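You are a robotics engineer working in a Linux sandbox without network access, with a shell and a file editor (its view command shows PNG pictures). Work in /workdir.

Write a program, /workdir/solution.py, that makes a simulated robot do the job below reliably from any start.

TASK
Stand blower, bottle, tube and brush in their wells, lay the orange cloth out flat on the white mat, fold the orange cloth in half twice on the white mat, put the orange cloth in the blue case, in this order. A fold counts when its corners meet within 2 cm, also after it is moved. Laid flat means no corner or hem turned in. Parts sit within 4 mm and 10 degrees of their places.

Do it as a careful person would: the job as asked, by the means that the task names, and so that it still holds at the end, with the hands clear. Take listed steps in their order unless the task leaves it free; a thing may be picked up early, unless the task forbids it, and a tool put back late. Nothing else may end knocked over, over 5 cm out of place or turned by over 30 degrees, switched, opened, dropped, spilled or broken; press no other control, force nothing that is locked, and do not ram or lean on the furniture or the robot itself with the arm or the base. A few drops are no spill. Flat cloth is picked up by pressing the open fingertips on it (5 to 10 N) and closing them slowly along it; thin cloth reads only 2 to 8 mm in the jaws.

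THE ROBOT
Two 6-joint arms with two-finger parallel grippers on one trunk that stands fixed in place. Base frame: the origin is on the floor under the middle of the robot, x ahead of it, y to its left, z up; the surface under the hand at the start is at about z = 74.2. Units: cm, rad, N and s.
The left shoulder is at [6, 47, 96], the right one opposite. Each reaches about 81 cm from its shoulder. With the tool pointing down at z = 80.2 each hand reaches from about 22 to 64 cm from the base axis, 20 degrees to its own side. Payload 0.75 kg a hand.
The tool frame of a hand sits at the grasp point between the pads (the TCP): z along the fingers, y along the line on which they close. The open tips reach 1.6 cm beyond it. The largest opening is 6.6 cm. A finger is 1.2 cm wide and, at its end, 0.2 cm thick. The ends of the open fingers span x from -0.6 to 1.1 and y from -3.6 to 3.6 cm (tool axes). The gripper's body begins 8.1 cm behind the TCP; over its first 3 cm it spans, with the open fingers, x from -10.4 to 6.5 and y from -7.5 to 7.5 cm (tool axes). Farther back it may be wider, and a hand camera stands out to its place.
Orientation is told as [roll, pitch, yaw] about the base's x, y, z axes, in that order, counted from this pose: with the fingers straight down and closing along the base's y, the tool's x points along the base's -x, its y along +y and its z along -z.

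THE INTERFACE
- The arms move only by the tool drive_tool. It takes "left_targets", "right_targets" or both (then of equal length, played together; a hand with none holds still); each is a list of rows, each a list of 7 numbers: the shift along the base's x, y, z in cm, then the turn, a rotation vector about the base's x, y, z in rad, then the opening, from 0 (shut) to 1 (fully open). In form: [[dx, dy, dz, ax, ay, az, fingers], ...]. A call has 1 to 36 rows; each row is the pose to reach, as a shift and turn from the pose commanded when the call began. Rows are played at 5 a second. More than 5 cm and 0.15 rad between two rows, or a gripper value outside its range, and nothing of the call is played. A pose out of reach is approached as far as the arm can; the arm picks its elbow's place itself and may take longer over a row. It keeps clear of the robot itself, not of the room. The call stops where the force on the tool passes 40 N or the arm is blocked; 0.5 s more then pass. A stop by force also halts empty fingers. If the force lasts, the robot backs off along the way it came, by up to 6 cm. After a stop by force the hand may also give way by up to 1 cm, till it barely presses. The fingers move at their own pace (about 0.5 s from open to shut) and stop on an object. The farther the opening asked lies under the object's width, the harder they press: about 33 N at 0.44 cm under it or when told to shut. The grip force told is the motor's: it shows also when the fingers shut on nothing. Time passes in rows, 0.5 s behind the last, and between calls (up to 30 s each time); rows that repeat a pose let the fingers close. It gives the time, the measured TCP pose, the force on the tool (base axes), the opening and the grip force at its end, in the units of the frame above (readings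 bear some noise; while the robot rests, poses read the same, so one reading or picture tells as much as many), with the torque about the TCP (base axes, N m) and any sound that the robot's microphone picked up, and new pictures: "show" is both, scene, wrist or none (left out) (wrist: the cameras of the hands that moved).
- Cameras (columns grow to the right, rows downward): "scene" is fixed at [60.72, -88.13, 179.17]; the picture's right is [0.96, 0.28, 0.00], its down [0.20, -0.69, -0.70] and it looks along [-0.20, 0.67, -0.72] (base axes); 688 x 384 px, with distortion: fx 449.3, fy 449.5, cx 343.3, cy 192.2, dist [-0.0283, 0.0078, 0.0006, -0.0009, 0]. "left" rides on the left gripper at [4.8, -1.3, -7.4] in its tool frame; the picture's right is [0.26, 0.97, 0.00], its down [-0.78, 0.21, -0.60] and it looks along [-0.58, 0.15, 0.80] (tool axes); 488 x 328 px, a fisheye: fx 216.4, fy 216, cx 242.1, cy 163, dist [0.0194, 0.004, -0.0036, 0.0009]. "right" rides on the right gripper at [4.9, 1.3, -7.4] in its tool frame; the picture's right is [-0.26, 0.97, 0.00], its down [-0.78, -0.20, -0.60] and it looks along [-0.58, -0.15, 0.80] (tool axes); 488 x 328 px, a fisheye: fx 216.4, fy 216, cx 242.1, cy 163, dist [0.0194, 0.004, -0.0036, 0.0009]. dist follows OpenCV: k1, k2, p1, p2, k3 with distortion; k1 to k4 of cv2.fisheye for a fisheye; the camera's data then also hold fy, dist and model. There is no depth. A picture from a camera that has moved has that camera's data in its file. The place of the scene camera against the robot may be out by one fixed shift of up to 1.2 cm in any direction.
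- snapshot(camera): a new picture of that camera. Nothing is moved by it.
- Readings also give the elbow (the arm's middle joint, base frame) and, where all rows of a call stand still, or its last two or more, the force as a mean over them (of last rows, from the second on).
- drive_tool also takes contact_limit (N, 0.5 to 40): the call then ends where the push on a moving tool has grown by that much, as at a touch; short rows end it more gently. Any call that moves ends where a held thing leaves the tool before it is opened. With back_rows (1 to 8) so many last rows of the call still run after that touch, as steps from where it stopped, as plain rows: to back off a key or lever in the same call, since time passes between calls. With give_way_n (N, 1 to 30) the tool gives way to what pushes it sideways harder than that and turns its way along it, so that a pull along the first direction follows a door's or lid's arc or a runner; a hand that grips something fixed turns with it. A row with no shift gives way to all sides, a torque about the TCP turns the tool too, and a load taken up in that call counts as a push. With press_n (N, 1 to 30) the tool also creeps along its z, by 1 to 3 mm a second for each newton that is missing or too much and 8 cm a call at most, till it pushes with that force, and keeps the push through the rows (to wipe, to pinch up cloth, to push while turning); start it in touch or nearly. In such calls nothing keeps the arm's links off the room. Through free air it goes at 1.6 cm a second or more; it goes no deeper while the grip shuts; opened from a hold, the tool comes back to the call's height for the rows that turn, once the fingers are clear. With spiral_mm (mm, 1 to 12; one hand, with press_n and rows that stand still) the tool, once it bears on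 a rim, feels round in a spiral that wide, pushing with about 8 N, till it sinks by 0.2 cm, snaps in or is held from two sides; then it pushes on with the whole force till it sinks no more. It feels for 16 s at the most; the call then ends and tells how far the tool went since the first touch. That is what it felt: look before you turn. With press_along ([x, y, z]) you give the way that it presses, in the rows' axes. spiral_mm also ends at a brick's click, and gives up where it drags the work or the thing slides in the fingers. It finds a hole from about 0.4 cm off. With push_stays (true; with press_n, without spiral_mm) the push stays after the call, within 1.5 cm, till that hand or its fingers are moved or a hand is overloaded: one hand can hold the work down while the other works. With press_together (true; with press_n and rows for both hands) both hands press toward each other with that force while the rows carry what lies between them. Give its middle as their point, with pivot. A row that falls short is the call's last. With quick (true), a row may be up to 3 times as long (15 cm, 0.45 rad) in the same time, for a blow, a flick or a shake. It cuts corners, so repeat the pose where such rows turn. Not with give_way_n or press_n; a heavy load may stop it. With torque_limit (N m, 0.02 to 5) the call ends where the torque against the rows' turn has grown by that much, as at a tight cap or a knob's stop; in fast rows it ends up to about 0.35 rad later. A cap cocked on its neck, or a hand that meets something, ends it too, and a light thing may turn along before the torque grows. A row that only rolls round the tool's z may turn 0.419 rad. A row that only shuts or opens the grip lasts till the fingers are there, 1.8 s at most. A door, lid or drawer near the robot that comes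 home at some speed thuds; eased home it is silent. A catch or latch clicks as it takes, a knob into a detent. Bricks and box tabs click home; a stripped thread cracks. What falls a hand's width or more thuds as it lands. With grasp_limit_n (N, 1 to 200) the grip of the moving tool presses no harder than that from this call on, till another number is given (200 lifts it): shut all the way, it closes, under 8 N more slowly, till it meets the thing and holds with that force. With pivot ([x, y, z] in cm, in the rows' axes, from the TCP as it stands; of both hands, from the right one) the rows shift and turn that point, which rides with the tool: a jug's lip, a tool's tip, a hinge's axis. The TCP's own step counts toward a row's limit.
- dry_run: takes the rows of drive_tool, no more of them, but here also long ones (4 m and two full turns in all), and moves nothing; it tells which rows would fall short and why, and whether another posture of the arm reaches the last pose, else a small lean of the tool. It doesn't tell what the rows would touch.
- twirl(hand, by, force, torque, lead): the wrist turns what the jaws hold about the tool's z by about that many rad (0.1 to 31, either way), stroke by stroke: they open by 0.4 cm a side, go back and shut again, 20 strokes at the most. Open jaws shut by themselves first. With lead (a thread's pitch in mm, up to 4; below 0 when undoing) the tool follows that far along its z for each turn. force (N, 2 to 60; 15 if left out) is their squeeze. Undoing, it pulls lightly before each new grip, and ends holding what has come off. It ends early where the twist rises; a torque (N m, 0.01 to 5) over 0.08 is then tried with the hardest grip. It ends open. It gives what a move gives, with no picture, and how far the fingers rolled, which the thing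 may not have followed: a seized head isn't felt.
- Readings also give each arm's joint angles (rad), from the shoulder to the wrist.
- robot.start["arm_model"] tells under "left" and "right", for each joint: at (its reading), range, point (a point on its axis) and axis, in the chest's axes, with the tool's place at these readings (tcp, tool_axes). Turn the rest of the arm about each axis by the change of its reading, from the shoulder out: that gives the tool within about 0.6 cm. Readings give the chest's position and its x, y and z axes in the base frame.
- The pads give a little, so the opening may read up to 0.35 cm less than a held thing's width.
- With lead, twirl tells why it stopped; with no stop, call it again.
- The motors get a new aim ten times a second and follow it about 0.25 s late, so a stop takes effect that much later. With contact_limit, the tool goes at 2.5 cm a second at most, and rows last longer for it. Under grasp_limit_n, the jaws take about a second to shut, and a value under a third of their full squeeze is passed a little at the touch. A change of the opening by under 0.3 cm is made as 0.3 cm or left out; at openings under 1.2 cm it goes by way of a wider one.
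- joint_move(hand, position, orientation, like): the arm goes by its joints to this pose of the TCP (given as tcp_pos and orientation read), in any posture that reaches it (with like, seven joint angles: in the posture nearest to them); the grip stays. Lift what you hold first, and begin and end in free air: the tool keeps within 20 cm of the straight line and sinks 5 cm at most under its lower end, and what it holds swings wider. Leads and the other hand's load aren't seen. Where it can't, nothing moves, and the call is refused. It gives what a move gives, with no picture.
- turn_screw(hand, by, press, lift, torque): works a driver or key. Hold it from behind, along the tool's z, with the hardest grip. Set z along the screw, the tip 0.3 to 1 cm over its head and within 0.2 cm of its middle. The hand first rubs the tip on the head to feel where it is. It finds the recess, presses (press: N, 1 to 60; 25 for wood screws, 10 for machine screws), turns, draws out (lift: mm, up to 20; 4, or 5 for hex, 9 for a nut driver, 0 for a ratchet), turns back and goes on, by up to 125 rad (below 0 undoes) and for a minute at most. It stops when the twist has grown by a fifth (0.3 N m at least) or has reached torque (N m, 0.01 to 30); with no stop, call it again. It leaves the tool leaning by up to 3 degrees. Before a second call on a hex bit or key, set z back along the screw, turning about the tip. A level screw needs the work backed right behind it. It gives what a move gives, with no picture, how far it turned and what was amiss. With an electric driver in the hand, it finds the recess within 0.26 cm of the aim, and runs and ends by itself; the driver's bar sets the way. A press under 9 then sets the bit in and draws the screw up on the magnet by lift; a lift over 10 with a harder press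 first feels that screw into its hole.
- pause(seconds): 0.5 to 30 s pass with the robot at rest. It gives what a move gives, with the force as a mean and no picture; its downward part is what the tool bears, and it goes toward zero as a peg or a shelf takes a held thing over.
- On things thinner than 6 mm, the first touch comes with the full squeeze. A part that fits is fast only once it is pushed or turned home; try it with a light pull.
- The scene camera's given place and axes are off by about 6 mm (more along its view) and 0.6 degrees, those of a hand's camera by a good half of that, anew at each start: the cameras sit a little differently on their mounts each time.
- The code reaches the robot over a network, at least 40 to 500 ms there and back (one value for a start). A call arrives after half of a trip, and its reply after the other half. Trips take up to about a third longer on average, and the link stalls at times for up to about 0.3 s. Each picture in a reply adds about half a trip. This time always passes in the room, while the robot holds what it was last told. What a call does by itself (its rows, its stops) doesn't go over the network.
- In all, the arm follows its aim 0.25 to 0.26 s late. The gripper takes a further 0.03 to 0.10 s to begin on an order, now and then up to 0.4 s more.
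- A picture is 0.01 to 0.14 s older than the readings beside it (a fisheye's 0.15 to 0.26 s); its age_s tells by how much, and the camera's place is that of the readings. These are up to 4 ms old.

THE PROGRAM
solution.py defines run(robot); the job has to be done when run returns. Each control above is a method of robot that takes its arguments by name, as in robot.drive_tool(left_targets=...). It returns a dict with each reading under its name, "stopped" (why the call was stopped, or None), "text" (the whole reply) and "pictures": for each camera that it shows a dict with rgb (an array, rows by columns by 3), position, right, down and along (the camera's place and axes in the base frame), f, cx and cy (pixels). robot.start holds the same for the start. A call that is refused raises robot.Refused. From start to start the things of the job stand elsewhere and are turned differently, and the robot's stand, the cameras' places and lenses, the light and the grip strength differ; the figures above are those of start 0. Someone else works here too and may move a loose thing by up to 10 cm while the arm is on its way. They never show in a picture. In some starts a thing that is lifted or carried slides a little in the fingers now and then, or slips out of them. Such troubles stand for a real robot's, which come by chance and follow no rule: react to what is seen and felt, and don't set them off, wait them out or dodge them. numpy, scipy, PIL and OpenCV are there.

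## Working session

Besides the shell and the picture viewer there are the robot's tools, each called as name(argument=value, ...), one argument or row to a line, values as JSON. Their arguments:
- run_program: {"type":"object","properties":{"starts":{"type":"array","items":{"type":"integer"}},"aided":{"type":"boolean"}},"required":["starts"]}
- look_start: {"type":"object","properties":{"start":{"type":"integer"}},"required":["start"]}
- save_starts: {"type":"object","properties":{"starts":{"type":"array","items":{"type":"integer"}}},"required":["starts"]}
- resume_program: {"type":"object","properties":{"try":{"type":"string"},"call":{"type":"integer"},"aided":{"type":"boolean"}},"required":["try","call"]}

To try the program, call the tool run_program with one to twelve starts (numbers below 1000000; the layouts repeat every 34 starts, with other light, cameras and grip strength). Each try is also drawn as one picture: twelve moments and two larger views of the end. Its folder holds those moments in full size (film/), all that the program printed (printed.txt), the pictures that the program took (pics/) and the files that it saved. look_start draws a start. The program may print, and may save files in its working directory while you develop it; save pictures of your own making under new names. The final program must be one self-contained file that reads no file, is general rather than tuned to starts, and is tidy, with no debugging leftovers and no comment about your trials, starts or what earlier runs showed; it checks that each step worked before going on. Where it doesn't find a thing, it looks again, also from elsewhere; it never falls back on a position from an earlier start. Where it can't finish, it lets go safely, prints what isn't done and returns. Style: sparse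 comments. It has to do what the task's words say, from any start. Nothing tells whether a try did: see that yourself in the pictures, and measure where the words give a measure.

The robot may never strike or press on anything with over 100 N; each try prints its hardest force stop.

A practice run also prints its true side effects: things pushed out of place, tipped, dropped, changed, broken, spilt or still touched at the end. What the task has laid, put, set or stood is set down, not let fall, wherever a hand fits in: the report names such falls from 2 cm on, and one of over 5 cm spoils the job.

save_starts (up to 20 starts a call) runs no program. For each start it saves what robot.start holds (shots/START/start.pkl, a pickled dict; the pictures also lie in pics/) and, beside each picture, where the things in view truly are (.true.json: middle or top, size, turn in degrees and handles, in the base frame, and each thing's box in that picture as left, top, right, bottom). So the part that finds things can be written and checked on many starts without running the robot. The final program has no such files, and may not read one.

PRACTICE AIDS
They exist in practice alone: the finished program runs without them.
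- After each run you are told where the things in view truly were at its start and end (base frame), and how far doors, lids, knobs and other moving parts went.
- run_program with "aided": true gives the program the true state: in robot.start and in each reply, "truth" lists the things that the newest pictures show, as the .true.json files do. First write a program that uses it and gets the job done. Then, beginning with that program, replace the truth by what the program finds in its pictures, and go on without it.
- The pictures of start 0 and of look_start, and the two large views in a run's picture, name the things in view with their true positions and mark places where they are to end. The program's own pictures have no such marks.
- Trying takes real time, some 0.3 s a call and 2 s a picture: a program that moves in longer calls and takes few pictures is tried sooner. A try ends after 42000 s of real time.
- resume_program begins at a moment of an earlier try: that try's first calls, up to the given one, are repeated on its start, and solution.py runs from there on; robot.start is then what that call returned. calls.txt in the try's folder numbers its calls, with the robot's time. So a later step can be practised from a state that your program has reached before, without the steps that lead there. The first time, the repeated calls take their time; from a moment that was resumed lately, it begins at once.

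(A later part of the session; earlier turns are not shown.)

View /workdir/v/a.png

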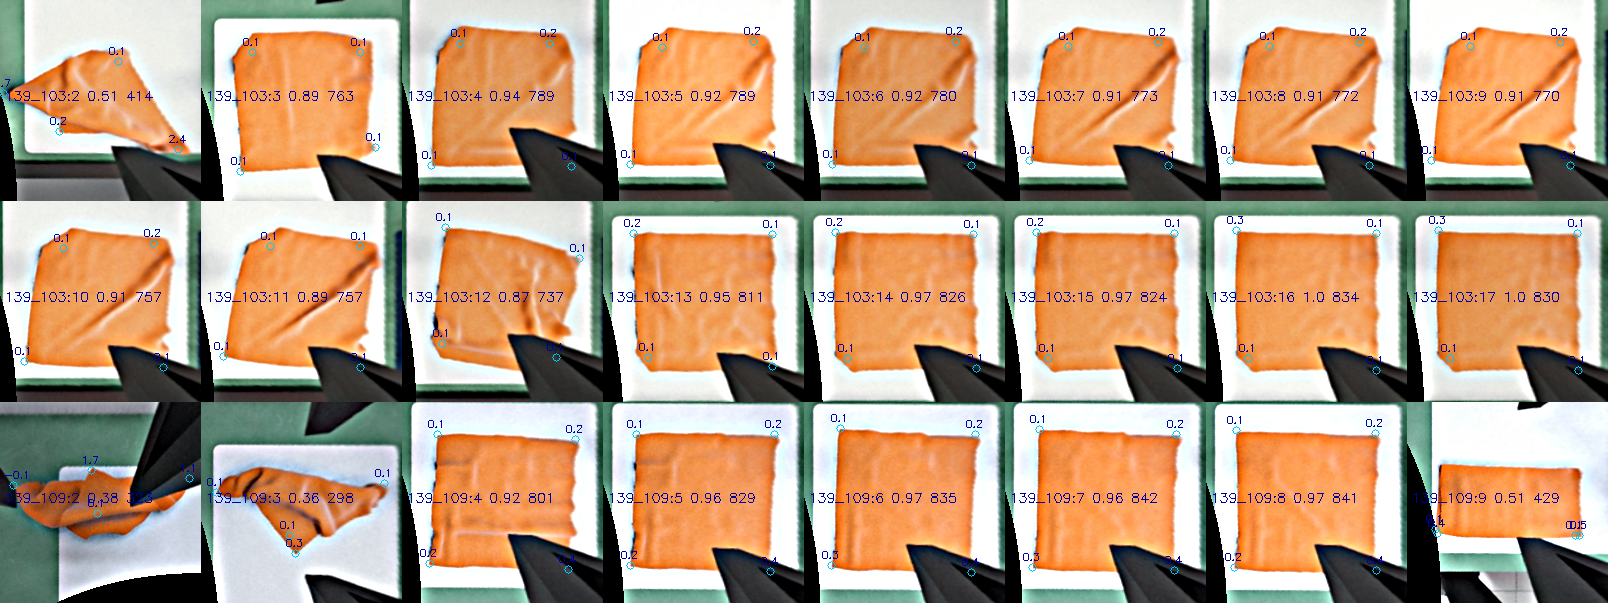

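```bash
cd /workdir && grep -E "^lay .* [23] *$" runs/*/log.txt | cut -c1-140 | tail; for r in 103 109 111 113 120; do echo $r; grep -E "^lay|^SEEN|shape" runs/139_start$r/log.txt | grep -B2 -A2 "^lay" | grep -vE "^--" | awk '/^SEEN/{a=$5; s=$2":"$5} /shape/{sh=$0; sub(/ *shape 0/,"",sh); if(p){print "   ->",s,sh; p=0}} /^lay/{if(a>650){print s,sh,$0; p=1}}' | sed -E 's/([0-9]\.[0-9])[0-9]+/\1/g; s/ +/ /g' | cut -c1-150; done
```

```text
103
3:744 [27.5 29.4 29.1 24.3] [0.4 2.4 3.2 0.2] 1.7 CALL [330] lay 3 0 0.5 False [0, 0] 0.0 -1.0 0
 -> 4:779 [26.9 27.3 29.4 29.4] [0.2 2.3 3.0 0.4] 1.9 CALL [354]
11:736 [26.6 27.0 28.5 27.7] [0.3 0.8 3.3 0.9] 1.8 CALL [405] lay 0 2 0.3 False [3, 0] 1.4 -1.0 1
 -> 12:726 [26.3 28.1 27.9 26.2] [0.8 1.5 1.3 1.5] 0.7 CALL [431]
12:726 [26.3 28.1 27.9 26.2] [0.8 1.5 1.3 1.5] 0.7 CALL [431] lay 2 1 5.5 True [0, 0] -0.2 1.0 0
 -> 13:796 [27.6 28.8 29.0 27.9] [0.1 0.3 0.8 2.1 ] 0.4 CALL [451]
18:814 [28.0 28.7 28.9 28.5] [-0.1 0.0 0.5 2. ] 0.3 CALL [495] lay 0 1 4.8 True [0, 0] 1.6 -1.0 1
 -> 19:787 [28.8 29.1 28.2 26.6] [-0.1 0.7 2.4 1.4] 0.7 CALL [519]
109
19:836 [28.9 28.7 29.2 29.0] [-0.0 1.8 0.4 0.2] 0.3 CALL [624] lay 4 0 6.5 True [0, 0] -0.0 -1.0 0
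 -> 20:817 [29.1 28.7 27.8 28.8] [-0.1 2.0 0.5 0.1] 0.2 CALL [644]
111
8:718 [28.5 25.7 25.6 28.7] [0.7 0.3 3.4 1.6] 1.9 CALL [476] lay 4 0 0.1 False [0, 0] -0.0 -1.0 0
 -> 9:741 [28.1 24.7 27.9 28.7] [0.0 0.5 0.3 0.6] 1.3 CALL [500]
9:741 [28.1 24.7 27.9 28.7] [0.0 0.5 0.3 0.6] 1.3 CALL [500] lay 2 1 0.2 False [0, 3] -0.0 1.0 1
 -> 10:755 [28.3 25.3 28.1 28.7] [ 0.1 0.6 -0.0 1.0] 1.5 CALL [516]
16:769 [28.7 24.9 29.0 28.6] [ 0.2 0.3 -0. 1.1] 1.4 CALL [590] lay 0 1 6.9 True [3, 3] 1.5 -1.0 1
 -> 17:790 [26.8 28.6 28.1 29.1] [0.8 0.5 0.9 0.5] 0.6 CALL [611]
19:815 [27.0 28.5 29.8 29.3] [0.7 0.4 0.6 0.4] 0.6 CALL [627] lay 3 0 6.5 True [0, 0] 0.2 -1.0 0
 -> 20:752 [23.4 29.1 29.4 28.9] [1.8 0.5 1.1 0.4] 1.3 CALL [648]
20:752 [23.4 29.1 29.4 28.9] [1.8 0.5 1.1 0.4] 1.3 CALL [648] lay 0 2 0.5 False [3, 3] 1.4 -1.0 1
 -> 21:734 [27.3 28.3 26.6 26.1] [1.1 0.8 0.8 0.1] 0.8 CALL [673]
21:734 [27.3 28.3 26.6 26.1] [1.1 0.8 0.8 0.1] 0.8 CALL [673] lay 2 3 0.3 False [0, 1] -1.2 -1.0 0
113
17:801 [27.9 29.3 27.7 28.2] [ 1. 0.8 0.7 -0.4] 0.8 CALL [605] lay 1 0 9.5 True [2, 0] -1.4 1.0 0
 -> 18:678 [28.7 30.7 26.0 21.3] [0.7 0.3 2.5 0.1] 1.5 CALL [624]
18:678 [28.7 30.7 26.0 21.3] [0.7 0.3 2.5 0.1] 1.5 CALL [624] lay 2 1 3.9 True [0, 1] -0.1 1.0 0
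 -> 19:747 [26.8 28.5 28.0 27.2] [0.7 0.9 0.9 0.4] 2.3 CALL [644]
120
12:821 [29.2 28.9 27.4 29. ] [ 0.4 0.4 -0.0 0.3 ] 0.2 CALL [496] lay 1 0 9.5 True [2, 0] -1.5 1.0 0
 -> 13:769 [26.4 29.3 26.8 28.3] [0.6 0.8 0.3 0.2] 0.6 CALL [520]
17:808 [26.7 29.3 28.4 28.7] [0.4 0.3 0.3 0.1] 0.2 CALL [564] lay 2 1 11.1 True [0, 1] 0.1 1.0 0
 -> 18:786 [27.6 28.1 28.1 28.1] [0.5 0.2 0.4 0.6] 0.4 CALL [589]
```

```bash
cd /workdir && cat > p1.py <<'E'
from ed import *
f='src/f_cloth.py'
cut(f,'    def shove(self','    def release(self','''    def shove(self, options, press=4, relax=False):
        """Follows the first of these tracks that are within reach with pressed fingertips, which move all layers alike.
        A hand whose track is a single point holds the cloth down."""
        for tracks in options:
            grips = {arm: self.fingertip(arm, track) for arm, track in tracks.items()}
            if all(grips.values()) and (len(grips) == 1 or arms_gap({arm: grip.pose for arm, grip in grips.items()}) > 1.5):
                break
        else:
            raise OutOfReach("the cloth is out of reach")
        self.hover(grips)
        self.touch_down(grips, press)
        self.cloth_at = self.cloth_at + np.mean([track[-1] - track[0] for track in tracks.values()], 0)
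        for arm in grips:
            if len(tracks[arm]) == 1:
                self.bear_down({arm: [(np.zeros(3), 0.0)] * 8}, press + 8, push_stays=True)
                del tracks[arm]
        tell(self, "on")  #D
        ends = {arm: arm.tip + track[-1] - track[0] for arm, track in tracks.items()}
        self.bear_down({arm: [(point - track[0], 0.0) for point in [*track[1:], track[-1]]] for arm, track in tracks.items()}, press)
        tell(self, "shoved"); log("  ends", *[(arm.tip - track[-1])[:2] for arm, track in tracks.items()], *[a.force for a in grips])  #D
        if relax:
            self.bear_down({arm: [(0.8 * at_height(arm.tip - end, 0.0), 0.0)] * 2 for arm, end in ends.items()}, press)
        self.lift_off(grips)

''')
sub(f,'''    def pair_score(''','''    def uncurl(self, outline):
        """One hand holds the cloth down while the other strokes out a corner that is turned in on top."""
        dents = outline.dents()[0]
        corner = outline.quad()[dents.argmax()]
        arm, other = self.arms if dents.argmax() > 1 else self.arms[::-1]
        way = unit(corner - outline.centre)
        self.strokes[5] += 1
        self.shove(({other: [corner - back * way], arm: np.linspace(corner - (2 * dents.max() + 0.8) * way, corner + beyond * way, 14)}
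                    for beyond, back in itertools.product((1, -0.5), (16, 22, 28))), 3)

    def pair_score(''')
sub(f,'np.zeros(5)','np.zeros(6)',2)
sub('dev.py','c.strokes=np.zeros(5)','c.strokes=np.zeros(6); c.turned_over=False')
sub(f,'def spread_once(self, outline):','''def turn_over(self, outline):
        """A corner that is turned under can only be stroked out once it lies on top."""
        self.spread_once(outline, over=True)

    def spread_once(self, outline, over=False):
        self.turned_over = over''')
sub(f,'if self.stale == 3:','if over:')
sub(f,'''        self.stale = 0  #''','''        self.turned_over = False
        self.stale = 0  #''')
sub(f,'''(self.stale + 1) % 4 if outline.area > 650''','''self.stale + 1 if outline.area > 540''')
cut('src/h_job.py','        if outline.area > 745','        return self.spread_once, 0','''        dent = outline.dents()[0].max()
        if outline.area > 745 and outline.sides().min() > 25 and dent < 3.5:
            if dent > 1.3 and not self.turned_over:
                return self.turn_over, 0
            on_mat = np.abs(self.mat.local(outline.points)).max() < MAT_HALF
            if self.strokes[4] < 2 and not (on_mat and abs(outline.yaw()) < 0.12 and norm(outline.centre - self.flat_place()) < 3):
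                return self.square_up, 0
            if dent > 1.3:
                return (self.uncurl if self.strokes[5] < 4 else self.spread_once), 0
            if self.short_hem(outline) is not None:
                return self.smooth, 0
            if on_mat and outline.is_folded(0):
                return self.first_fold, 1
''')
E
python3 p1.py && ./build.sh flat.py && echo '[{"state":"139_start103","do":["auto","auto","auto","auto","auto","auto"]}]' > queue.json
```

```text
(no output)
```

resume_program(
  try="139_start103",
  call=451,
  aided=true,
)

```text
start 103: the program ran to its end; ended at 965 s after 93 calls; force stops 0; side effects: none; picture: runs/242_start103/film.png
truly, at the start (base frame, cm): black air blower middle [44.8, 33.2, 79.4], turned -48.0 degrees; white spray bottle middle [61.9, 18.7, 79.1], turned 99.0 degrees; yellow swab tube middle [59.5, 29.5, 78.2], turned -56.0 degrees; red keyboard brush middle [47.5, 23.5, 78.6], turned -104.0 degrees; orange cloth middle [27.5, 35.3, 76.0], its own corners [[22.1, 35.2, 74.1], [24.6, 24.2, 75.1], [25.7, 30.3, 82.1], [35.4, 47.2, 74.1]], 26% lying open; white mat top [38.5, 1.0, 74.2], turned -90.0 degrees; blue case top [32.0, -32.5, 74.4], turned -90.0 degrees; blue case middle [35.3, -32.5, 75.5], turned -90.0 degrees
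truly, at the end (base frame, cm): black air blower middle [46.5, -24.6, 79.8], turned -123.0 degrees; white spray bottle middle [46.5, -30.7, 79.5], turned 24.0 degrees; yellow swab tube middle [46.6, -36.2, 78.6], turned -109.0 degrees; red keyboard brush middle [46.7, -41.2, 79.0], turned -122.0 degrees; orange cloth middle [41.5, 0.8, 74.4], its own corners [[27.0, -12.7, 74.3], [27.0, 15.3, 75.3], [56.0, 15.3, 74.3], [55.4, -13.4, 76.2]], 97% lying open; white mat top [38.5, 1.0, 74.2], turned -90.0 degrees; blue case top [32.0, -32.5, 74.4], turned -90.0 degrees; blue case middle [35.3, -32.5, 75.5], turned -90.0 degrees
```

```bash
cd /workdir; grep -E "^SEEN|shape|STEP|LOST|ends|stroke|STOP|FAIL|NEAR" runs/242_start103/log.txt | sed -E 's/ +/ /g' | cut -c1-150; python3 notes.py 4 380 20 242_103:0-6
```

```text
SEEN 0 VARIANT {'state': '139_start103', 'do': ['auto', 'auto', 'auto', 'auto', 'auto', 'auto']}
SEEN 0 789.6 area 807 True (0.95, 75.5) 0:0.65*0 1:0.64*1 2:0.32*2 3:0.00 4:0.02
 shape [28.11 28.75 29.04 28.19] [0.48 0.35 0.77 2.11] 0.44 CALL [3]
STEP turn_over
SEEN 1 832.8 area 687 True (0.8, 76.1) 0:0.37 1:0.55 2:0.00 3:0.00 4:0.00*2 5:0.37
 shape [23.15 29.18 24.23 29.48] [0.87 0.88 2.13 0.46] 0.81 CALL [23]
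STEP spread_once
SEEN 2 891.4 area 809 True (0.94, 76.5) 0:0.91*0 1:0.01 2:0.61*2 3:0.45
 shape [28.1 29.47 28.34 28.54] [1.26 2.36 0.55 1.5 ] 0.84 CALL [51]
STEP turn_over
LOST the cloth did not come between the fingers
SEEN 3 922.4 area 818 True (0.96, 76.1) 0:0.71*0 1:0.01 2:0.00 3:0.62*2 4:0.40
 shape [28.02 29.31 28.95 28.74] [0.95 2.22 0.39 0.88] 0.72 CALL [67]
STEP uncurl
 ends [-0.49 0.75] [-0.1 -0.3 12.3] [-9.2 -2.9 4.6]
SEEN 4 943.6 area 787 True (0.92, 76.1) 0:0.71*0 1:0.45 2:0.80*2 3:0.45
 shape [27.13 27.51 28.95 28.92] [0.17 0.25 0.11 1.47] 0.67 CALL [79]
STEP square_up
 ends [-0.45 -0.49] [-0.21 0.29] [ 4.4 -7. 5.5] [-8. -5.1 5.5]
SEEN 5 961.5 area 829 True (0.97, 76.2) 0:0.80*0 1:0.28 2:0.57*2 3:0.59
 shape [28.72 29.32 29.23 27.98] [0.26 1.1 0.09 0.8 ] 0.2 CALL [90]
STEP smooth
 stroke 3 [((1.999999999999858), (9.708243919473118)), ((1.99999999999986), (9.70824391947312))]
SEEN 6 964.0 area 838 True (0.97, 76.2) 0:0.60*0 1:0.25 2:0.57*2 3:0.51
 shape [29.01 29.29 29.36 28.47] [0.38 1.19 0.14 1.08] 0.42 CALL [93]
```

View /workdir/v/a.png

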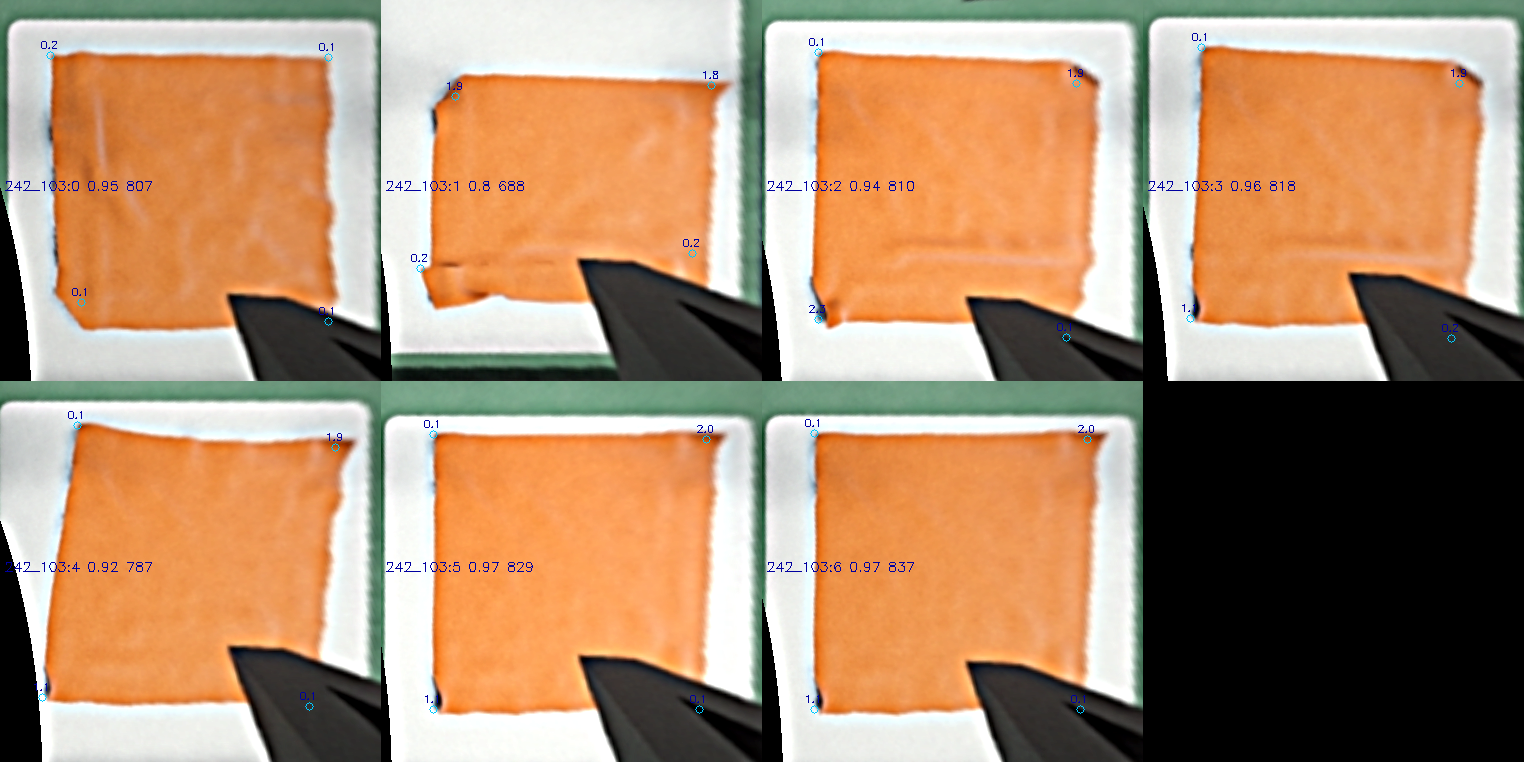

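```bash
cd /workdir && cat > p1.py <<'E'
from ed import *
f='src/f_cloth.py'
sub(f,'def lay(self, hang, taut):','def lay(self, hang, taut, trail):')
cut(f,'        hang.keep_off(self.obstacles(), end)','        along((end - 2 * way, 4), (end, 2.8))','''        if trail:
            start = near if way > 0 else far
            end = start + way * max(abs(end - start), V.get("travel", 38))
        hang.keep_off(self.obstacles(), end)
        if trail:
            along((start, 31), rest=4)
            along(*[(start + run * way, z) for run, z in V.get("path", ((3, 27.5), (18, 21)))], (end - 6 * way, 7), step=V.get("step", 2))
        else:
            along((end - 7 * way, 31.5), rest=4)
            swing = [hang.poses(np.clip(end - back * way, near, far), z) for back, z in SWING]
            self.follow({arm: [poses[arm] for poses in swing] for arm in grips}, rest=0, quick=True)
''')
sub(f,'self.lay(hang, hem)','self.lay(hang, hem, trail)')
sub(f,'def spread_once(self, outline, over=False):','''def trail(self, outline):
        self.spread_once(outline, trail=True)

    def spread_once(self, outline, over=False, trail=False):''')
E
python3 p1.py && ./build.sh flat.py && echo '[{"state":"139_start103","do":["trail","trail"]},{"state":"139_start103","do":["trail"],"travel":42,"path":[[3,27],[26,18]],"step":4}]' > queue.json
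```

```text
(no output)
```

resume_program(
  try="139_start103",
  call=451,
  aided=true,
)

```text
start 103: the program ran to its end; ended at 884 s after 39 calls; force stops 0; side effects: none; picture: runs/243_start103/film.png
truly, at the start (base frame, cm): black air blower middle [44.8, 33.2, 79.4], turned -48.0 degrees; white spray bottle middle [61.9, 18.7, 79.1], turned 99.0 degrees; yellow swab tube middle [59.5, 29.5, 78.2], turned -56.0 degrees; red keyboard brush middle [47.5, 23.5, 78.6], turned -104.0 degrees; orange cloth middle [27.5, 35.3, 76.0], its own corners [[22.1, 35.2, 74.1], [24.6, 24.2, 75.1], [25.7, 30.3, 82.1], [35.4, 47.2, 74.1]], 26% lying open; white mat top [38.5, 1.0, 74.2], turned -90.0 degrees; blue case top [32.0, -32.5, 74.4], turned -90.0 degrees; blue case middle [35.3, -32.5, 75.5], turned -90.0 degrees
truly, at the end (base frame, cm): black air blower middle [46.5, -24.6, 79.8], turned -123.0 degrees; white spray bottle middle [46.5, -30.7, 79.5], turned 24.0 degrees; yellow swab tube middle [46.6, -36.2, 78.6], turned -109.0 degrees; red keyboard brush middle [46.7, -41.2, 79.0], turned -122.0 degrees; orange cloth middle [37.5, 1.5, 74.5], its own corners [[23.5, 10.3, 74.3], [26.9, -13.5, 74.3], [52.9, -12.0, 74.4], [47.4, 14.5, 74.3]], 90% lying open; white mat top [38.5, 1.0, 74.2], turned -90.0 degrees; blue case top [32.0, -32.5, 74.4], turned -90.0 degrees; blue case middle [35.3, -32.5, 75.5], turned -90.0 degrees
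```

resume_program(
  try="139_start103",
  call=451,
  aided=true,
)

```text
start 103: the program ran to its end; ended at 835 s after 23 calls; force stops 0; side effects: none; picture: runs/244_start103/film.png
truly, at the start (base frame, cm): black air blower middle [44.8, 33.2, 79.4], turned -48.0 degrees; white spray bottle middle [61.9, 18.7, 79.1], turned 99.0 degrees; yellow swab tube middle [59.5, 29.5, 78.2], turned -56.0 degrees; red keyboard brush middle [47.5, 23.5, 78.6], turned -104.0 degrees; orange cloth middle [27.5, 35.3, 76.0], its own corners [[22.1, 35.2, 74.1], [24.6, 24.2, 75.1], [25.7, 30.3, 82.1], [35.4, 47.2, 74.1]], 26% lying open; white mat top [38.5, 1.0, 74.2], turned -90.0 degrees; blue case top [32.0, -32.5, 74.4], turned -90.0 degrees; blue case middle [35.3, -32.5, 75.5], turned -90.0 degrees
truly, at the end (base frame, cm): black air blower middle [46.5, -24.6, 79.8], turned -123.0 degrees; white spray bottle middle [46.5, -30.7, 79.5], turned 24.0 degrees; yellow swab tube middle [46.6, -36.2, 78.6], turned -109.0 degrees; red keyboard brush middle [46.7, -41.2, 79.0], turned -122.0 degrees; orange cloth middle [50.3, 0.4, 74.4], its own corners [[37.1, -14.9, 74.3], [65.1, -13.6, 74.1], [64.2, 15.6, 74.1], [37.9, 11.5, 74.3]], 97% lying open; white mat top [38.5, 1.0, 74.2], turned -90.0 degrees; blue case top [32.0, -32.5, 74.4], turned -90.0 degrees; blue case middle [35.3, -32.5, 75.5], turned -90.0 degrees
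```

```bash
cd /workdir; grep -hE "^SEEN|shape|STEP|LOST|ends|stroke|STOP|FAIL|NEAR|^lay" runs/24[34]_start103/log.txt | sed -E 's/ +/ /g' | cut -c1-100; python3 notes.py 4 380 20 243_103:1-2 244_103:1
```

```text
SEEN 0 VARIANT {'state': '139_start103', 'do': ['trail', 'trail']}
SEEN 0 789.6 area 809 True (0.95, 75.5) 0:0.68*0 1:0.60*1 2:0.73*2 3:0.00 4:0.01
 shape [28.06 28.9 29.14 28.16] [0.42 0.28 0.61 2.06] 0.37 CALL [3]
STEP trail
lay 2 1 9.08 True [0, 0] -0.04 1.0 0
SEEN 1 832.7 area 793 True (0.94, 75.6) 0:0.71*0 1:0.50*1 2:0.46*2 3:0.00 4:0.01
 shape [29.07 28.22 28. 27.98] [0.97 0.73 0.12 1.79] 0.56 CALL [20]
STEP trail
lay 0 1 3.78 True [0, 3] 1.69 -1.0 1
SEEN 2 883.6 area 770 True (0.9, 76.2) 0:0.71*1 1:0.76*2 2:0.00 3:0.01 4:0.93
 shape [26.58 29.26 28.57 27.98] [0.9 0.5 2.27 2.02] 1.56 CALL [39]
SEEN 0 VARIANT {'state': '139_start103', 'do': ['trail'], 'travel': 42, 'path': [[3, 27], [26, 18]],
SEEN 0 789.6 area 809 True (0.95, 75.5) 0:0.68*0 1:0.60*1 2:0.73*2 3:0.00 4:0.01
 shape [28.06 28.9 29.14 28.16] [0.42 0.28 0.61 2.06] 0.37 CALL [3]
STEP trail
lay 2 1 9.08 True [0, 0] -0.04 1.0 0
SEEN 1 834.2 area 811 True (0.97, 75.3) 0:0.27*0 1:0.54*1 2:0.58*2 3:0.00 4:0.03
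 shape [28.82 28.22 29.31 28.23] [0.52 0.63 0.67 2.09] 0.47 CALL [23]
```

View /workdir/v/a.png

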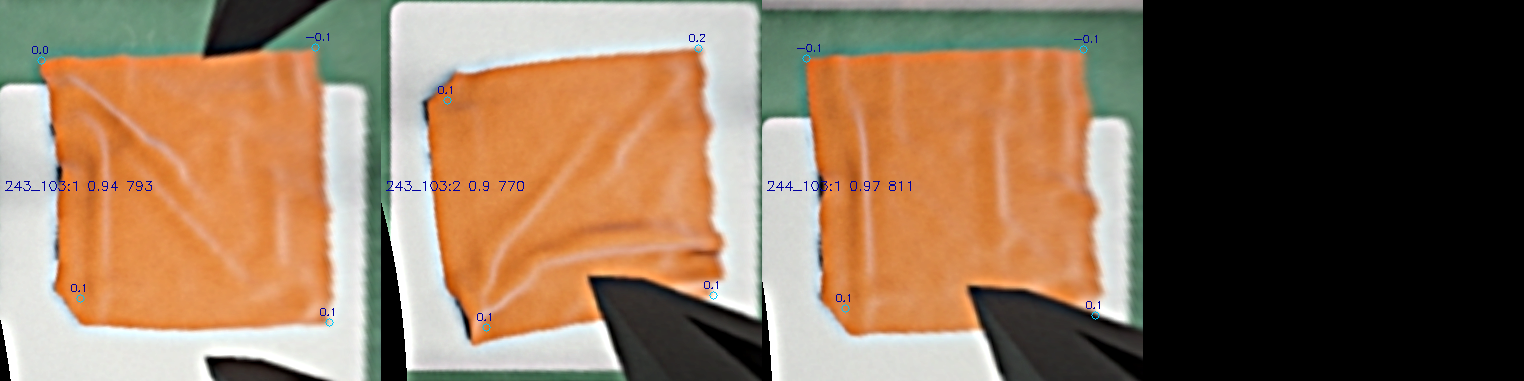

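```bash
cd /workdir && cat > p1.py <<'E'
from ed import *
f='src/f_cloth.py'
sub(f,'def lay(self, hang, taut, trail):','def lay(self, hang, taut):')
cut(f,'        if trail:\n            start = near','        along((end - 2 * way, 4), (end, 2.8))','''        hang.keep_off(self.obstacles(), end)
        along((end - 7 * way, 31.5), rest=4)
        swing = [hang.poses(np.clip(end - back * way, near, far), z) for back, z in SWING]
        self.follow({arm: [poses[arm] for poses in swing] for arm in grips}, rest=0, quick=True)
''')
sub(f,'self.lay(hang, hem, trail)','self.lay(hang, hem)')
sub(f,'''def trail(self, outline):
        self.spread_once(outline, trail=True)

    def spread_once(self, outline, over=False, trail=False):''','def spread_once(self, outline, over=False):')
sub(f,'''        self.turned_over = over
''','')
sub(f,'''                self.lay(hang, hem)
''','''                self.lay(hang, hem)
                self.turned_over |= over
''')
cut(f,'    def fingertip(self','        self.hover(grips)\n        self.touch_down(grips, press)\n        self.cloth_at','''    def fingertips(self, arm, track):
        """The grips with which the shut fingers can follow this track on the table without turning."""
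        farthest = max(track, key=lambda point: norm(point - arm.shoulder))
        along = arm.radial_hand(farthest)[1][:, 2]
        for roll in (0, np.pi / 2, -np.pi / 2):
            grips = [Grip(point, bearing(farthest - arm.shoulder) + np.pi / 2 + roll, 0.0, lean=unit(at_height(along, 0.0)) * np.arccos(-along[2]))
                     for point in (track[0], farthest, track[-1])]
            if all(self.can_take(arm, grip) for grip in grips):
                yield grips[0]

    def shove(self, options, press=4, relax=False):
        """Follows the first of these tracks that are within reach with pressed fingertips, which move all layers alike.
        A hand whose track is a single point holds the cloth down."""
        for tracks, grips in ((tracks, dict(zip(tracks, grips))) for tracks in options
                              for grips in itertools.product(*itertools.starmap(self.fingertips, tracks.items()))):
            if len(grips) == 1 or arms_gap({arm: grip.pose for arm, grip in grips.items()}) > 1.5:
                break
        else:
            raise OutOfReach("the cloth is out of reach")
''')
sub(f,'if self.fingertip(arm, track)), 3)','if any(self.fingertips(arm, track))), 3)')
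E
python3 p1.py && ./build.sh flat.py && echo '[{"state":"139_start103","do":[1,0,3,2]}]' > queue.json; sed -n '512,519p' runs/242_start103/calls.txt | cut -c1-100
```

```text
512 911.1 s drive_tool
513 913.2 s drive_tool
514 917.0 s drive_tool
515 918.5 s drive_tool
516 922.4 s drive_tool
517 922.6 s snapshot
518 922.9 s snapshot
519 926.4 s drive_tool
```

resume_program(
  try="242_start103",
  call=515,
  aided=true,
)

```text
start 103: the program ran to its end; ended at 1009 s after 50 calls; force stops 0; side effects: none; picture: runs/245_start103/film.png
truly, at the start (base frame, cm): black air blower middle [44.8, 33.2, 79.4], turned -48.0 degrees; white spray bottle middle [61.9, 18.7, 79.1], turned 99.0 degrees; yellow swab tube middle [59.5, 29.5, 78.2], turned -56.0 degrees; red keyboard brush middle [47.5, 23.5, 78.6], turned -104.0 degrees; orange cloth middle [27.5, 35.3, 76.0], its own corners [[22.1, 35.2, 74.1], [24.6, 24.2, 75.1], [25.7, 30.3, 82.1], [35.4, 47.2, 74.1]], 26% lying open; white mat top [38.5, 1.0, 74.2], turned -90.0 degrees; blue case top [32.0, -32.5, 74.4], turned -90.0 degrees; blue case middle [35.3, -32.5, 75.5], turned -90.0 degrees
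truly, at the end (base frame, cm): black air blower middle [46.5, -24.6, 79.8], turned -123.0 degrees; white spray bottle middle [46.5, -30.7, 79.5], turned 24.0 degrees; yellow swab tube middle [46.6, -36.2, 78.6], turned -109.0 degrees; red keyboard brush middle [46.7, -41.2, 79.0], turned -122.0 degrees; orange cloth middle [38.2, 1.4, 74.4], its own corners [[23.1, -11.8, 74.3], [24.6, 16.9, 74.5], [53.6, 14.9, 74.3], [51.5, -13.3, 75.9]], 96% lying open; white mat top [38.5, 1.0, 74.2], turned -90.0 degrees; blue case top [32.0, -32.5, 74.4], turned -90.0 degrees; blue case middle [35.3, -32.5, 75.5], turned -90.0 degrees
```

```bash
cd /workdir; grep -hE "^SEEN|shape|LOST|ends|stroke|STOP|FAIL|NEAR|^lay" runs/245_start103/log.txt | sed -E 's/ +/ /g; s/([0-9]\.[0-9])[0-9]{3,}/\1/g' | cut -c1-100; python3 notes.py 5 310 20 245_103:0-4
```

```text
SEEN 0 VARIANT {'state': '139_start103', 'do': [1, 0, 3, 2]}
SEEN 0 922.4 area 825 True (0.96, 76.1) 0:0.77*0 1:0.01 2:0.62*2 3:0.29
 shape [28.03 29.33 29.21 28.99] [1.15 2.23 0.42 0.92] 0.94 CALL [3]
 stroke 1 [((1.9), (9.7)), ((1.9), (9.7))]
 ends [-0.89 -1.5 ] [-0.54 1.39] [ 3.9 -9. 7. ] [ 5.1 10.3 7.1]
SEEN 1 940.2 area 824 True (0.96, 76.2) 0:0.78*0 1:0.06 2:0.69*2 3:0.31
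 shape [27.71 29.52 29.25 28.97] [1.14 1.57 0.58 0.98] 0.92 CALL [13]
 stroke 0 [((1.9), (6.3)), ((1.9), (9.7))]
 ends [1.77 0.4 ] [-0.55 0.55] [ 7.8 -5.2 6.4] [-9.2 -3.6 6.2]
SEEN 2 963.1 area 826 True (0.96, 75.9) 0:0.87*0 1:0.35 2:0.62*2 3:0.59
 shape [28.07 28.84 29.14 29.13] [0.63 0.8 0.57 0.96] 0.39 CALL [25]
 stroke 3 [((1.9), (9.7)), ((3.4), (10.1))]
 ends [-0.27 -0.68] [-0.03 0.76] [ 1.2 -7.4 6.5] [3.8 9.2 5. ]
SEEN 3 986.5 area 832 True (0.97, 75.9) 0:0.73*0 1:0.37 2:0.67*2 3:0.65*1
 shape [28.92 28.75 28.54 29.15] [0.57 0.61 0.37 0.05] 0.18 CALL [37]
 stroke 2 [((1.9), (9.7)), ((1.9), (6.3))]
 ends [-0.44 -0.62] [ 2. -0.18] [-9.4 4.2 5.4] [8. 5.3 7.5]
SEEN 4 1007.9 area 818 True (0.96, 75.9) 0:0.62*0 1:0.28 2:0.78*2 3:0.84*1
 shape [28.02 28.53 29.14 28.83] [0.8 0.68 0.38 0.09] 0.29 CALL [50]
```

View /workdir/v/a.png

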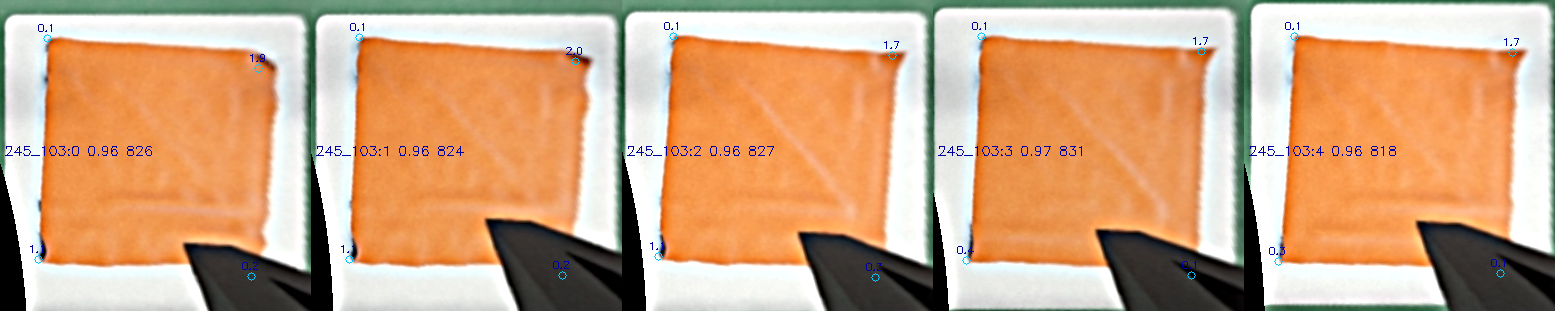

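```bash
cd /workdir && cat > t37.py <<'E'
from lib import *
rows=[]
for f in sorted(glob.glob('runs/139_*/note*.pkl')+glob.glob('runs/24[1-5]_*/note*.pkl')):
    n=load(f)
    if n['own'] is None or n['open']<.86: continue
    o=Outline(n['views'],n['centre']); c,b=np.any([o.cover(v) for v in o.views],0); P=at_height(o.grid.xy[ndimage.binary_opening(c&b,iterations=2)],MAT_Z)
    for q,d in zip(o.quad(),o.dents()[0]):
        t=n['own'][norm(n['own']-q).argmin()]
        if d>1.25 or t[2]-MAT_Z>.9: rows.append((round(t[2]-MAT_Z,1),round(d,1),round(np.sum(norm(P-q)<3.5)*.14**2,1),f[5:8]+f[14:17]+':'+f[-6:-4]))
print(' | '.join('z%.1f d%.1f a%.1f %s'%r for r in sorted(rows)))
E
python3 t37.py
```

```text
z0.0 d1.4 a0.3 139107:06 | z0.1 d1.3 a0.0 139102:06 | z0.1 d1.3 a0.0 139110:04 | z0.1 d1.3 a0.0 241120:01 | z0.1 d1.3 a0.4 139103:12 | z0.1 d1.3 a0.9 242103:02 | z0.1 d1.4 a2.7 139106:05 | z0.1 d1.5 a0.0 139103:12 | z0.1 d1.5 a0.9 139104:05 | z0.1 d1.6 a0.0 139102:05 | z0.1 d1.7 a0.0 139110:06 | z0.1 d1.7 a0.5 139103:12 | z0.1 d1.8 a1.3 139107:05 | z0.1 d1.8 a1.7 243103:01 | z0.1 d1.8 a2.2 139106:05 | z0.1 d1.8 a7.4 139111:20 | z0.1 d1.9 a0.0 139103:21 | z0.1 d1.9 a1.2 139109:19 | z0.1 d1.9 a1.6 139109:16 | z0.1 d2.0 a0.0 139103:20 | z0.1 d2.0 a0.4 139109:21 | z0.1 d2.0 a0.9 139109:18 | z0.1 d2.1 a0.0 139103:17 | z0.1 d2.1 a0.0 139103:19 | z0.1 d2.1 a0.0 139109:20 | z0.1 d2.1 a0.0 243103:02 | z0.1 d2.1 a0.0 244103:01 | z0.1 d2.1 a0.7 243103:00 | z0.1 d2.1 a0.7 244103:00 | z0.1 d2.2 a0.0 139110:05 | z0.1 d2.2 a0.5 139103:13 | z0.1 d2.2 a0.5 242103:00 | z0.1 d2.2 a1.7 139109:15 | z0.1 d2.3 a0.0 139103:16 | z0.1 d2.3 a1.0 139103:03 | z0.1 d2.3 a3.4 243103:02 | z0.1 d2.4 a0.0 139103:14 | z0.1 d2.4 a0.0 139103:15 | z0.1 d2.4 a0.0 139103:18 | z0.1 d2.5 a3.9 139103:19 | z0.1 d2.6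 a3.1 139103:20 | z0.1 d2.6 a3.5 139103:21 | z0.1 d2.7 a0.0 139110:04 | z0.1 d3.0 a0.0 139110:03 | z0.1 d3.1 a0.0 139103:10 | z0.1 d3.1 a2.9 139103:04 | z0.1 d3.2 a0.0 139103:05 | z0.1 d3.2 a0.0 139103:06 | z0.1 d3.2 a0.0 139103:08 | z0.1 d3.3 a0.0 139103:03 | z0.1 d3.3 a0.0 139103:07 | z0.1 d3.3 a0.0 139103:09 | z0.1 d3.3 a7.7 139111:08 | z0.1 d3.5 a0.0 139103:11 | z0.2 d1.3 a2.2 139103:07 | z0.2 d1.3 a2.3 139103:08 | z0.2 d1.4 a2.4 139103:10 | z0.2 d1.5 a0.7 241120:06 | z0.2 d1.5 a2.6 139103:09 | z0.2 d1.6 a2.8 139103:06 | z0.2 d1.8 a3.3 139103:05 | z0.2 d2.1 a0.0 139109:17 | z0.2 d2.5 a5.5 139103:04 | z0.3 d1.8 a0.0 139110:03 | z0.6 d1.9 a2.3 139110:19 | z0.8 d1.3 a0.0 139113:21 | z1.0 d0.3 a1.0 241120:03 | z1.1 d-0.1 a1.4 241120:02 | z1.1 d0.0 a3.5 241120:01 | z1.1 d0.1 a1.0 139113:20 | z1.1 d0.1 a1.1 139113:21 | z1.1 d0.3 a2.6 139120:21 | z1.1 d0.4 a0.8 139113:19 | z1.1 d0.4 a2.6 139120:19 | z1.1 d0.4 a2.7 139120:20 | z1.1 d0.7 a1.2 139102:12 | z1.1 d0.8 a0.0 242103:05 | z1.1 d0.9 a0.0 245103:01 | z1.1 d0.9 a0.8 242103:03 | z1.1 d0.9 a2.2 245103:00 | z1.1 d1.0 a0.0 242103:06 | z1.1 d1.0 a0.4 245103:02 | z1.1 d1.1 a1.2 139102:10 | z1.1 d1.4 a0.0 242103:04 | z1.2 d0.4 a1.7 139120:12 | z1.2 d0.4 a2.0 139106:20 | z1.2 d0.8 a0.9 139113:17 | z1.2 d1.0 a1.6 139102:11 | z1.2 d1.2 a1.3 139102:09 | z1.2 d1.4 a1.5 139102:08 | z1.2 d2.3 a0.0 139110:21 | z1.2 d2.3 a0.7 139110:21 | z1.3 d0.4 a0.7 139109:16 | z1.3 d0.4 a0.9 139109:21 | z1.3 d0.5 a0.4 139102:11 | z1.3 d0.5 a0.9 139109:17 | z1.3 d0.5 a2.7 139109:18 | z1.3 d0.6 a1.8 139109:19 | z1.3 d0.7 a1.2 139106:18 | z1.3 d0.7 a1.4 139106:19 | z1.3 d1.1 a1.5 139102:12 | z1.4 d0.5 a1.2 139109:15 | z1.4 d0.6 a1.4 139109:20 | z1.4 d1.0 a1.2 139113:15 | z1.4 d1.0 a1.4 139108:07 | z1.4 d1.1 a1.1 139113:14 | z1.4 d1.1 a1.2 139113:13 |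 z1.4 d1.1 a1.2 139113:16 | z1.4 d1.1 a2.8 139108:05 | z1.4 d1.1 a2.9 139108:03 | z1.4 d1.2 a2.5 139108:04 | z1.5 d0.5 a1.9 139106:21 | z1.6 d1.1 a3.4 139108:06 | z1.7 d0.6 a2.0 245103:03 | z1.7 d0.7 a2.1 245103:04 | z1.7 d0.8 a0.0 139111:09 | z1.7 d0.8 a1.1 139111:12 | z1.7 d0.8 a1.1 139111:13 | z1.7 d0.8 a2.0 245103:02 | z1.7 d0.9 a1.7 139111:14 | z1.7 d1.0 a2.8 139113:19 | z1.7 d1.2 a0.0 139111:11 | z1.7 d1.2 a1.2 139111:10 | z1.7 d1.2 a3.3 139111:20 | z1.7 d2.4 a0.2 139110:19 | z1.8 d0.6 a2.6 139111:19 | z1.8 d0.8 a0.9 139111:21 | z1.8 d0.8 a1.1 139113:15 | z1.8 d0.8 a1.2 139113:13 | z1.8 d0.8 a1.2 139113:16 | z1.8 d0.8 a1.3 139113:14 | z1.8 d0.8 a1.6 139113:17 | z1.8 d0.9 a3.0 139113:20 | z1.8 d0.9 a3.3 139113:21 | z1.8 d1.0 a0.7 139111:15 | z1.8 d1.0 a3.6 139111:18 | z1.8 d1.0 a5.0 139111:17 | z1.8 d1.1 a0.6 139111:16 | z1.8 d2.1 a1.1 139111:08 | z1.9 d0.3 a3.2 242103:04 | z1.9 d1.7 a4.7 139106:05 | z1.9 d2.3 a1.8 245103:00 | z1.9 d2.3 a2.1 242103:03 | z1.9 d2.4 a1.8 242103:02 | z2.0 d1.1 a2.1 242103:05 | z2.0 d1.1 a2.1 242103:06 | z2.0 d1.6 a2.2 245103:01 | z2.3 d1.5 a3.7 242103:02
```

```bash
cd /workdir && cat > p1.py <<'E'
from ed import *
f='src/f_cloth.py'
cut(f,'    def uncurl(self','    def pair_score(','')
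sub(f,'''move all layers alike.
        A hand whose track is a single point holds the cloth down."""''','''move all layers alike."""''')
cut(f,'        for arm in grips:\n            if len(tracks[arm]) == 1:','        tell(self, "on")','')
sub(f,'np.zeros(6)','np.zeros(5)',2)
sub('dev.py','c.strokes=np.zeros(6); c.turned_over=False','c.strokes=np.zeros(5)')
sub(f,'''        self.turned_over = False
''','')
sub(f,'''                self.turned_over |= over
''','')
cut(f,'        need = SIDE - outline.sides()','    def smooth(','''        short = (28.7, 30, 28.7, 30) - np.minimum(outline.sides(), 29) + max(820 - outline.area, 0) / 30
        need = np.maximum(short - (0.7, 1.7, 0.7, 1.7) * self.strokes[:4], np.maximum(dents, np.roll(dents, -1)) - 0.9 - 0.2 * self.strokes[:4])
        return min(np.flatnonzero((need > 0) & (self.strokes[:4] < 2)), key=lambda side: (self.strokes[side], -need[side] - side % 2), default=None)

''')
sub(f,'(SIDE / 2 - 0.4) * way, 9)','SIDE / 2 * way, 9)')
cut('src/h_job.py','        dent = outline.dents()','        return self.spread_once, 0','''        dent = outline.dents()[0].max()
        if outline.area > 755 and outline.sides().min() > 25.5 and dent < 3:
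            on_mat = np.abs(self.mat.local(outline.points)).max() < MAT_HALF
            if self.strokes[4] < 3 and not (on_mat and abs(outline.yaw()) < 0.12 and norm(outline.centre - self.flat_place()) < 3):
                return self.square_up, 0
            if self.short_hem(outline) is not None:
                return self.smooth, 0
            if on_mat and outline.is_folded(0):
                return self.first_fold, 1
            if dent > 1.5:
                return self.turn_over, 0
''')
sub('src/e_outline.py','(27.5, 31.5), 1.1)','(27.5, 31.5), 1.2)')
open('full.py','w').write('''ROUNDS=36
def run(robot):
    def body(c):
        try:
            c.calibrate(); c.calibrated=1; c.pack_items()
            checkpoint(c,'packed'); log('CALL',c.ncalls)
            c.pack_cloth(); c.park(*c.arms); log('DONE',c.reading['t'],c.ncalls)
        except Trouble as e:
            log('FAILED',traceback.format_exc()[-500:]); print('FAILED',e); c.let_go_of_all()
    record(Job,robot,body)
''')
E
python3 p1.py && ./build.sh full.py && python3 t33.py 2>&1 | tail -20 | cut -c1-200
```

```text
MAT 38.5 1
Traceback (most recent call last):
  File "/workdir/t33.py", line 12, in <module>
    for s in range(4): V['side']=s; do(c.smooth,o)
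                                    ~~^^^^^^^^^^^^
  File "/workdir/t33.py", line 6, in do
    c.park(*c.arms); c.cloth_views(o.centre,32,.37)
                     ~~~~~~~~~~~~~^^^^^^^^^^^^^^^^^
TypeError: ClothHands.cloth_views() takes 3 positional arguments but 4 were given
```

```bash
cd /workdir && sed -i 's/,32,.37)/,32)/' t33.py t30.py && python3 t33.py 2>&1 | grep -v "stroke" | tail -60 | cut -c1-100 | paste -sd' ' | sed 's/MAT/\nMAT/g; s/  */ /g' | cut -c1-700
```

```text
MAT 38.5 1 Traceback (most recent call last): File "/workdir/t33.py", line 12, in <module> for s in range(4): V['side']=s; do(c.smooth,o) ~~^^^^^^^^^^^^ File "/workdir/t33.py", line 8, in do ~^^^ File "/workdir/lib.py", line 2043, in smooth side, corners = self.short_hem(outline), outline.quad() ~~~~~~~~~~~~~~^^^^^^^^^ File "/workdir/lib.py", line 2037, in short_hem short = (28.7, 30, 28.7, 30) - np.minimum(outline.sides(), 29) + max(820 - outline.area, 0) / 30 ^^^^^^^^^^^^ AttributeError: 'Fake' object has no attribute 'area'
```

```bash
cd /workdir && sed -i 's/^    for s in range(4): V/    o.area=830\n    for s in range(4): V/' t33.py && python3 t33.py 2>&1 | grep -v "stroke" | tail -60 | cut -c1-100 | paste -sd' ' | sed 's/MAT/\nMAT/g; s/  */ /g' | cut -c1-700
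```

```text
MAT 38.5 6 smooth items=1.28(r.touch_down) smooth items=1.24(r.bear) smooth smooth first_fold square_up square_up items=1.03(r.touch_down) square_up square_up items=2.98(r.touch_down) 
MAT 38.5 11 smooth items=-2.06(r.touch_down) smooth items=-0.62(r.bear) smooth smooth first_fold square_up square_up items=-0.68(r.touch_down) square_up square_up items=1.74(r.bear) 
MAT 43.5 1 smooth items=0.12(r.bear) smooth items=1.03(r.bear) smooth smooth first_fold square_up square_up items=0.42(r.bear) square_up square_up items=1.72(r.bear) 
MAT 43.5 6 smooth items=-0.72(r.bear) reach=-1.02(l.hover) smooth items=-0.96(r.bear) smooth smooth first_fold square_up square_up items=-0.57(r.bear) square_up square_up items=0.99(r.bear) 
MAT 48.5 1 smooth items=-0.19(r.bear) smooth items=-0.93(r.bear) smooth smooth first_fold square_up square_up items=0.88(r.bear) square_up square_up items=0.88(r.bear) 
MAT 53.5 1 smooth items=-0.06(r.bear) smooth items=1.48(r.bear) smooth smooth first_fold square_up square_up items=0.7(r.bear) square_up square_up items=0.7(r.bear) 
```

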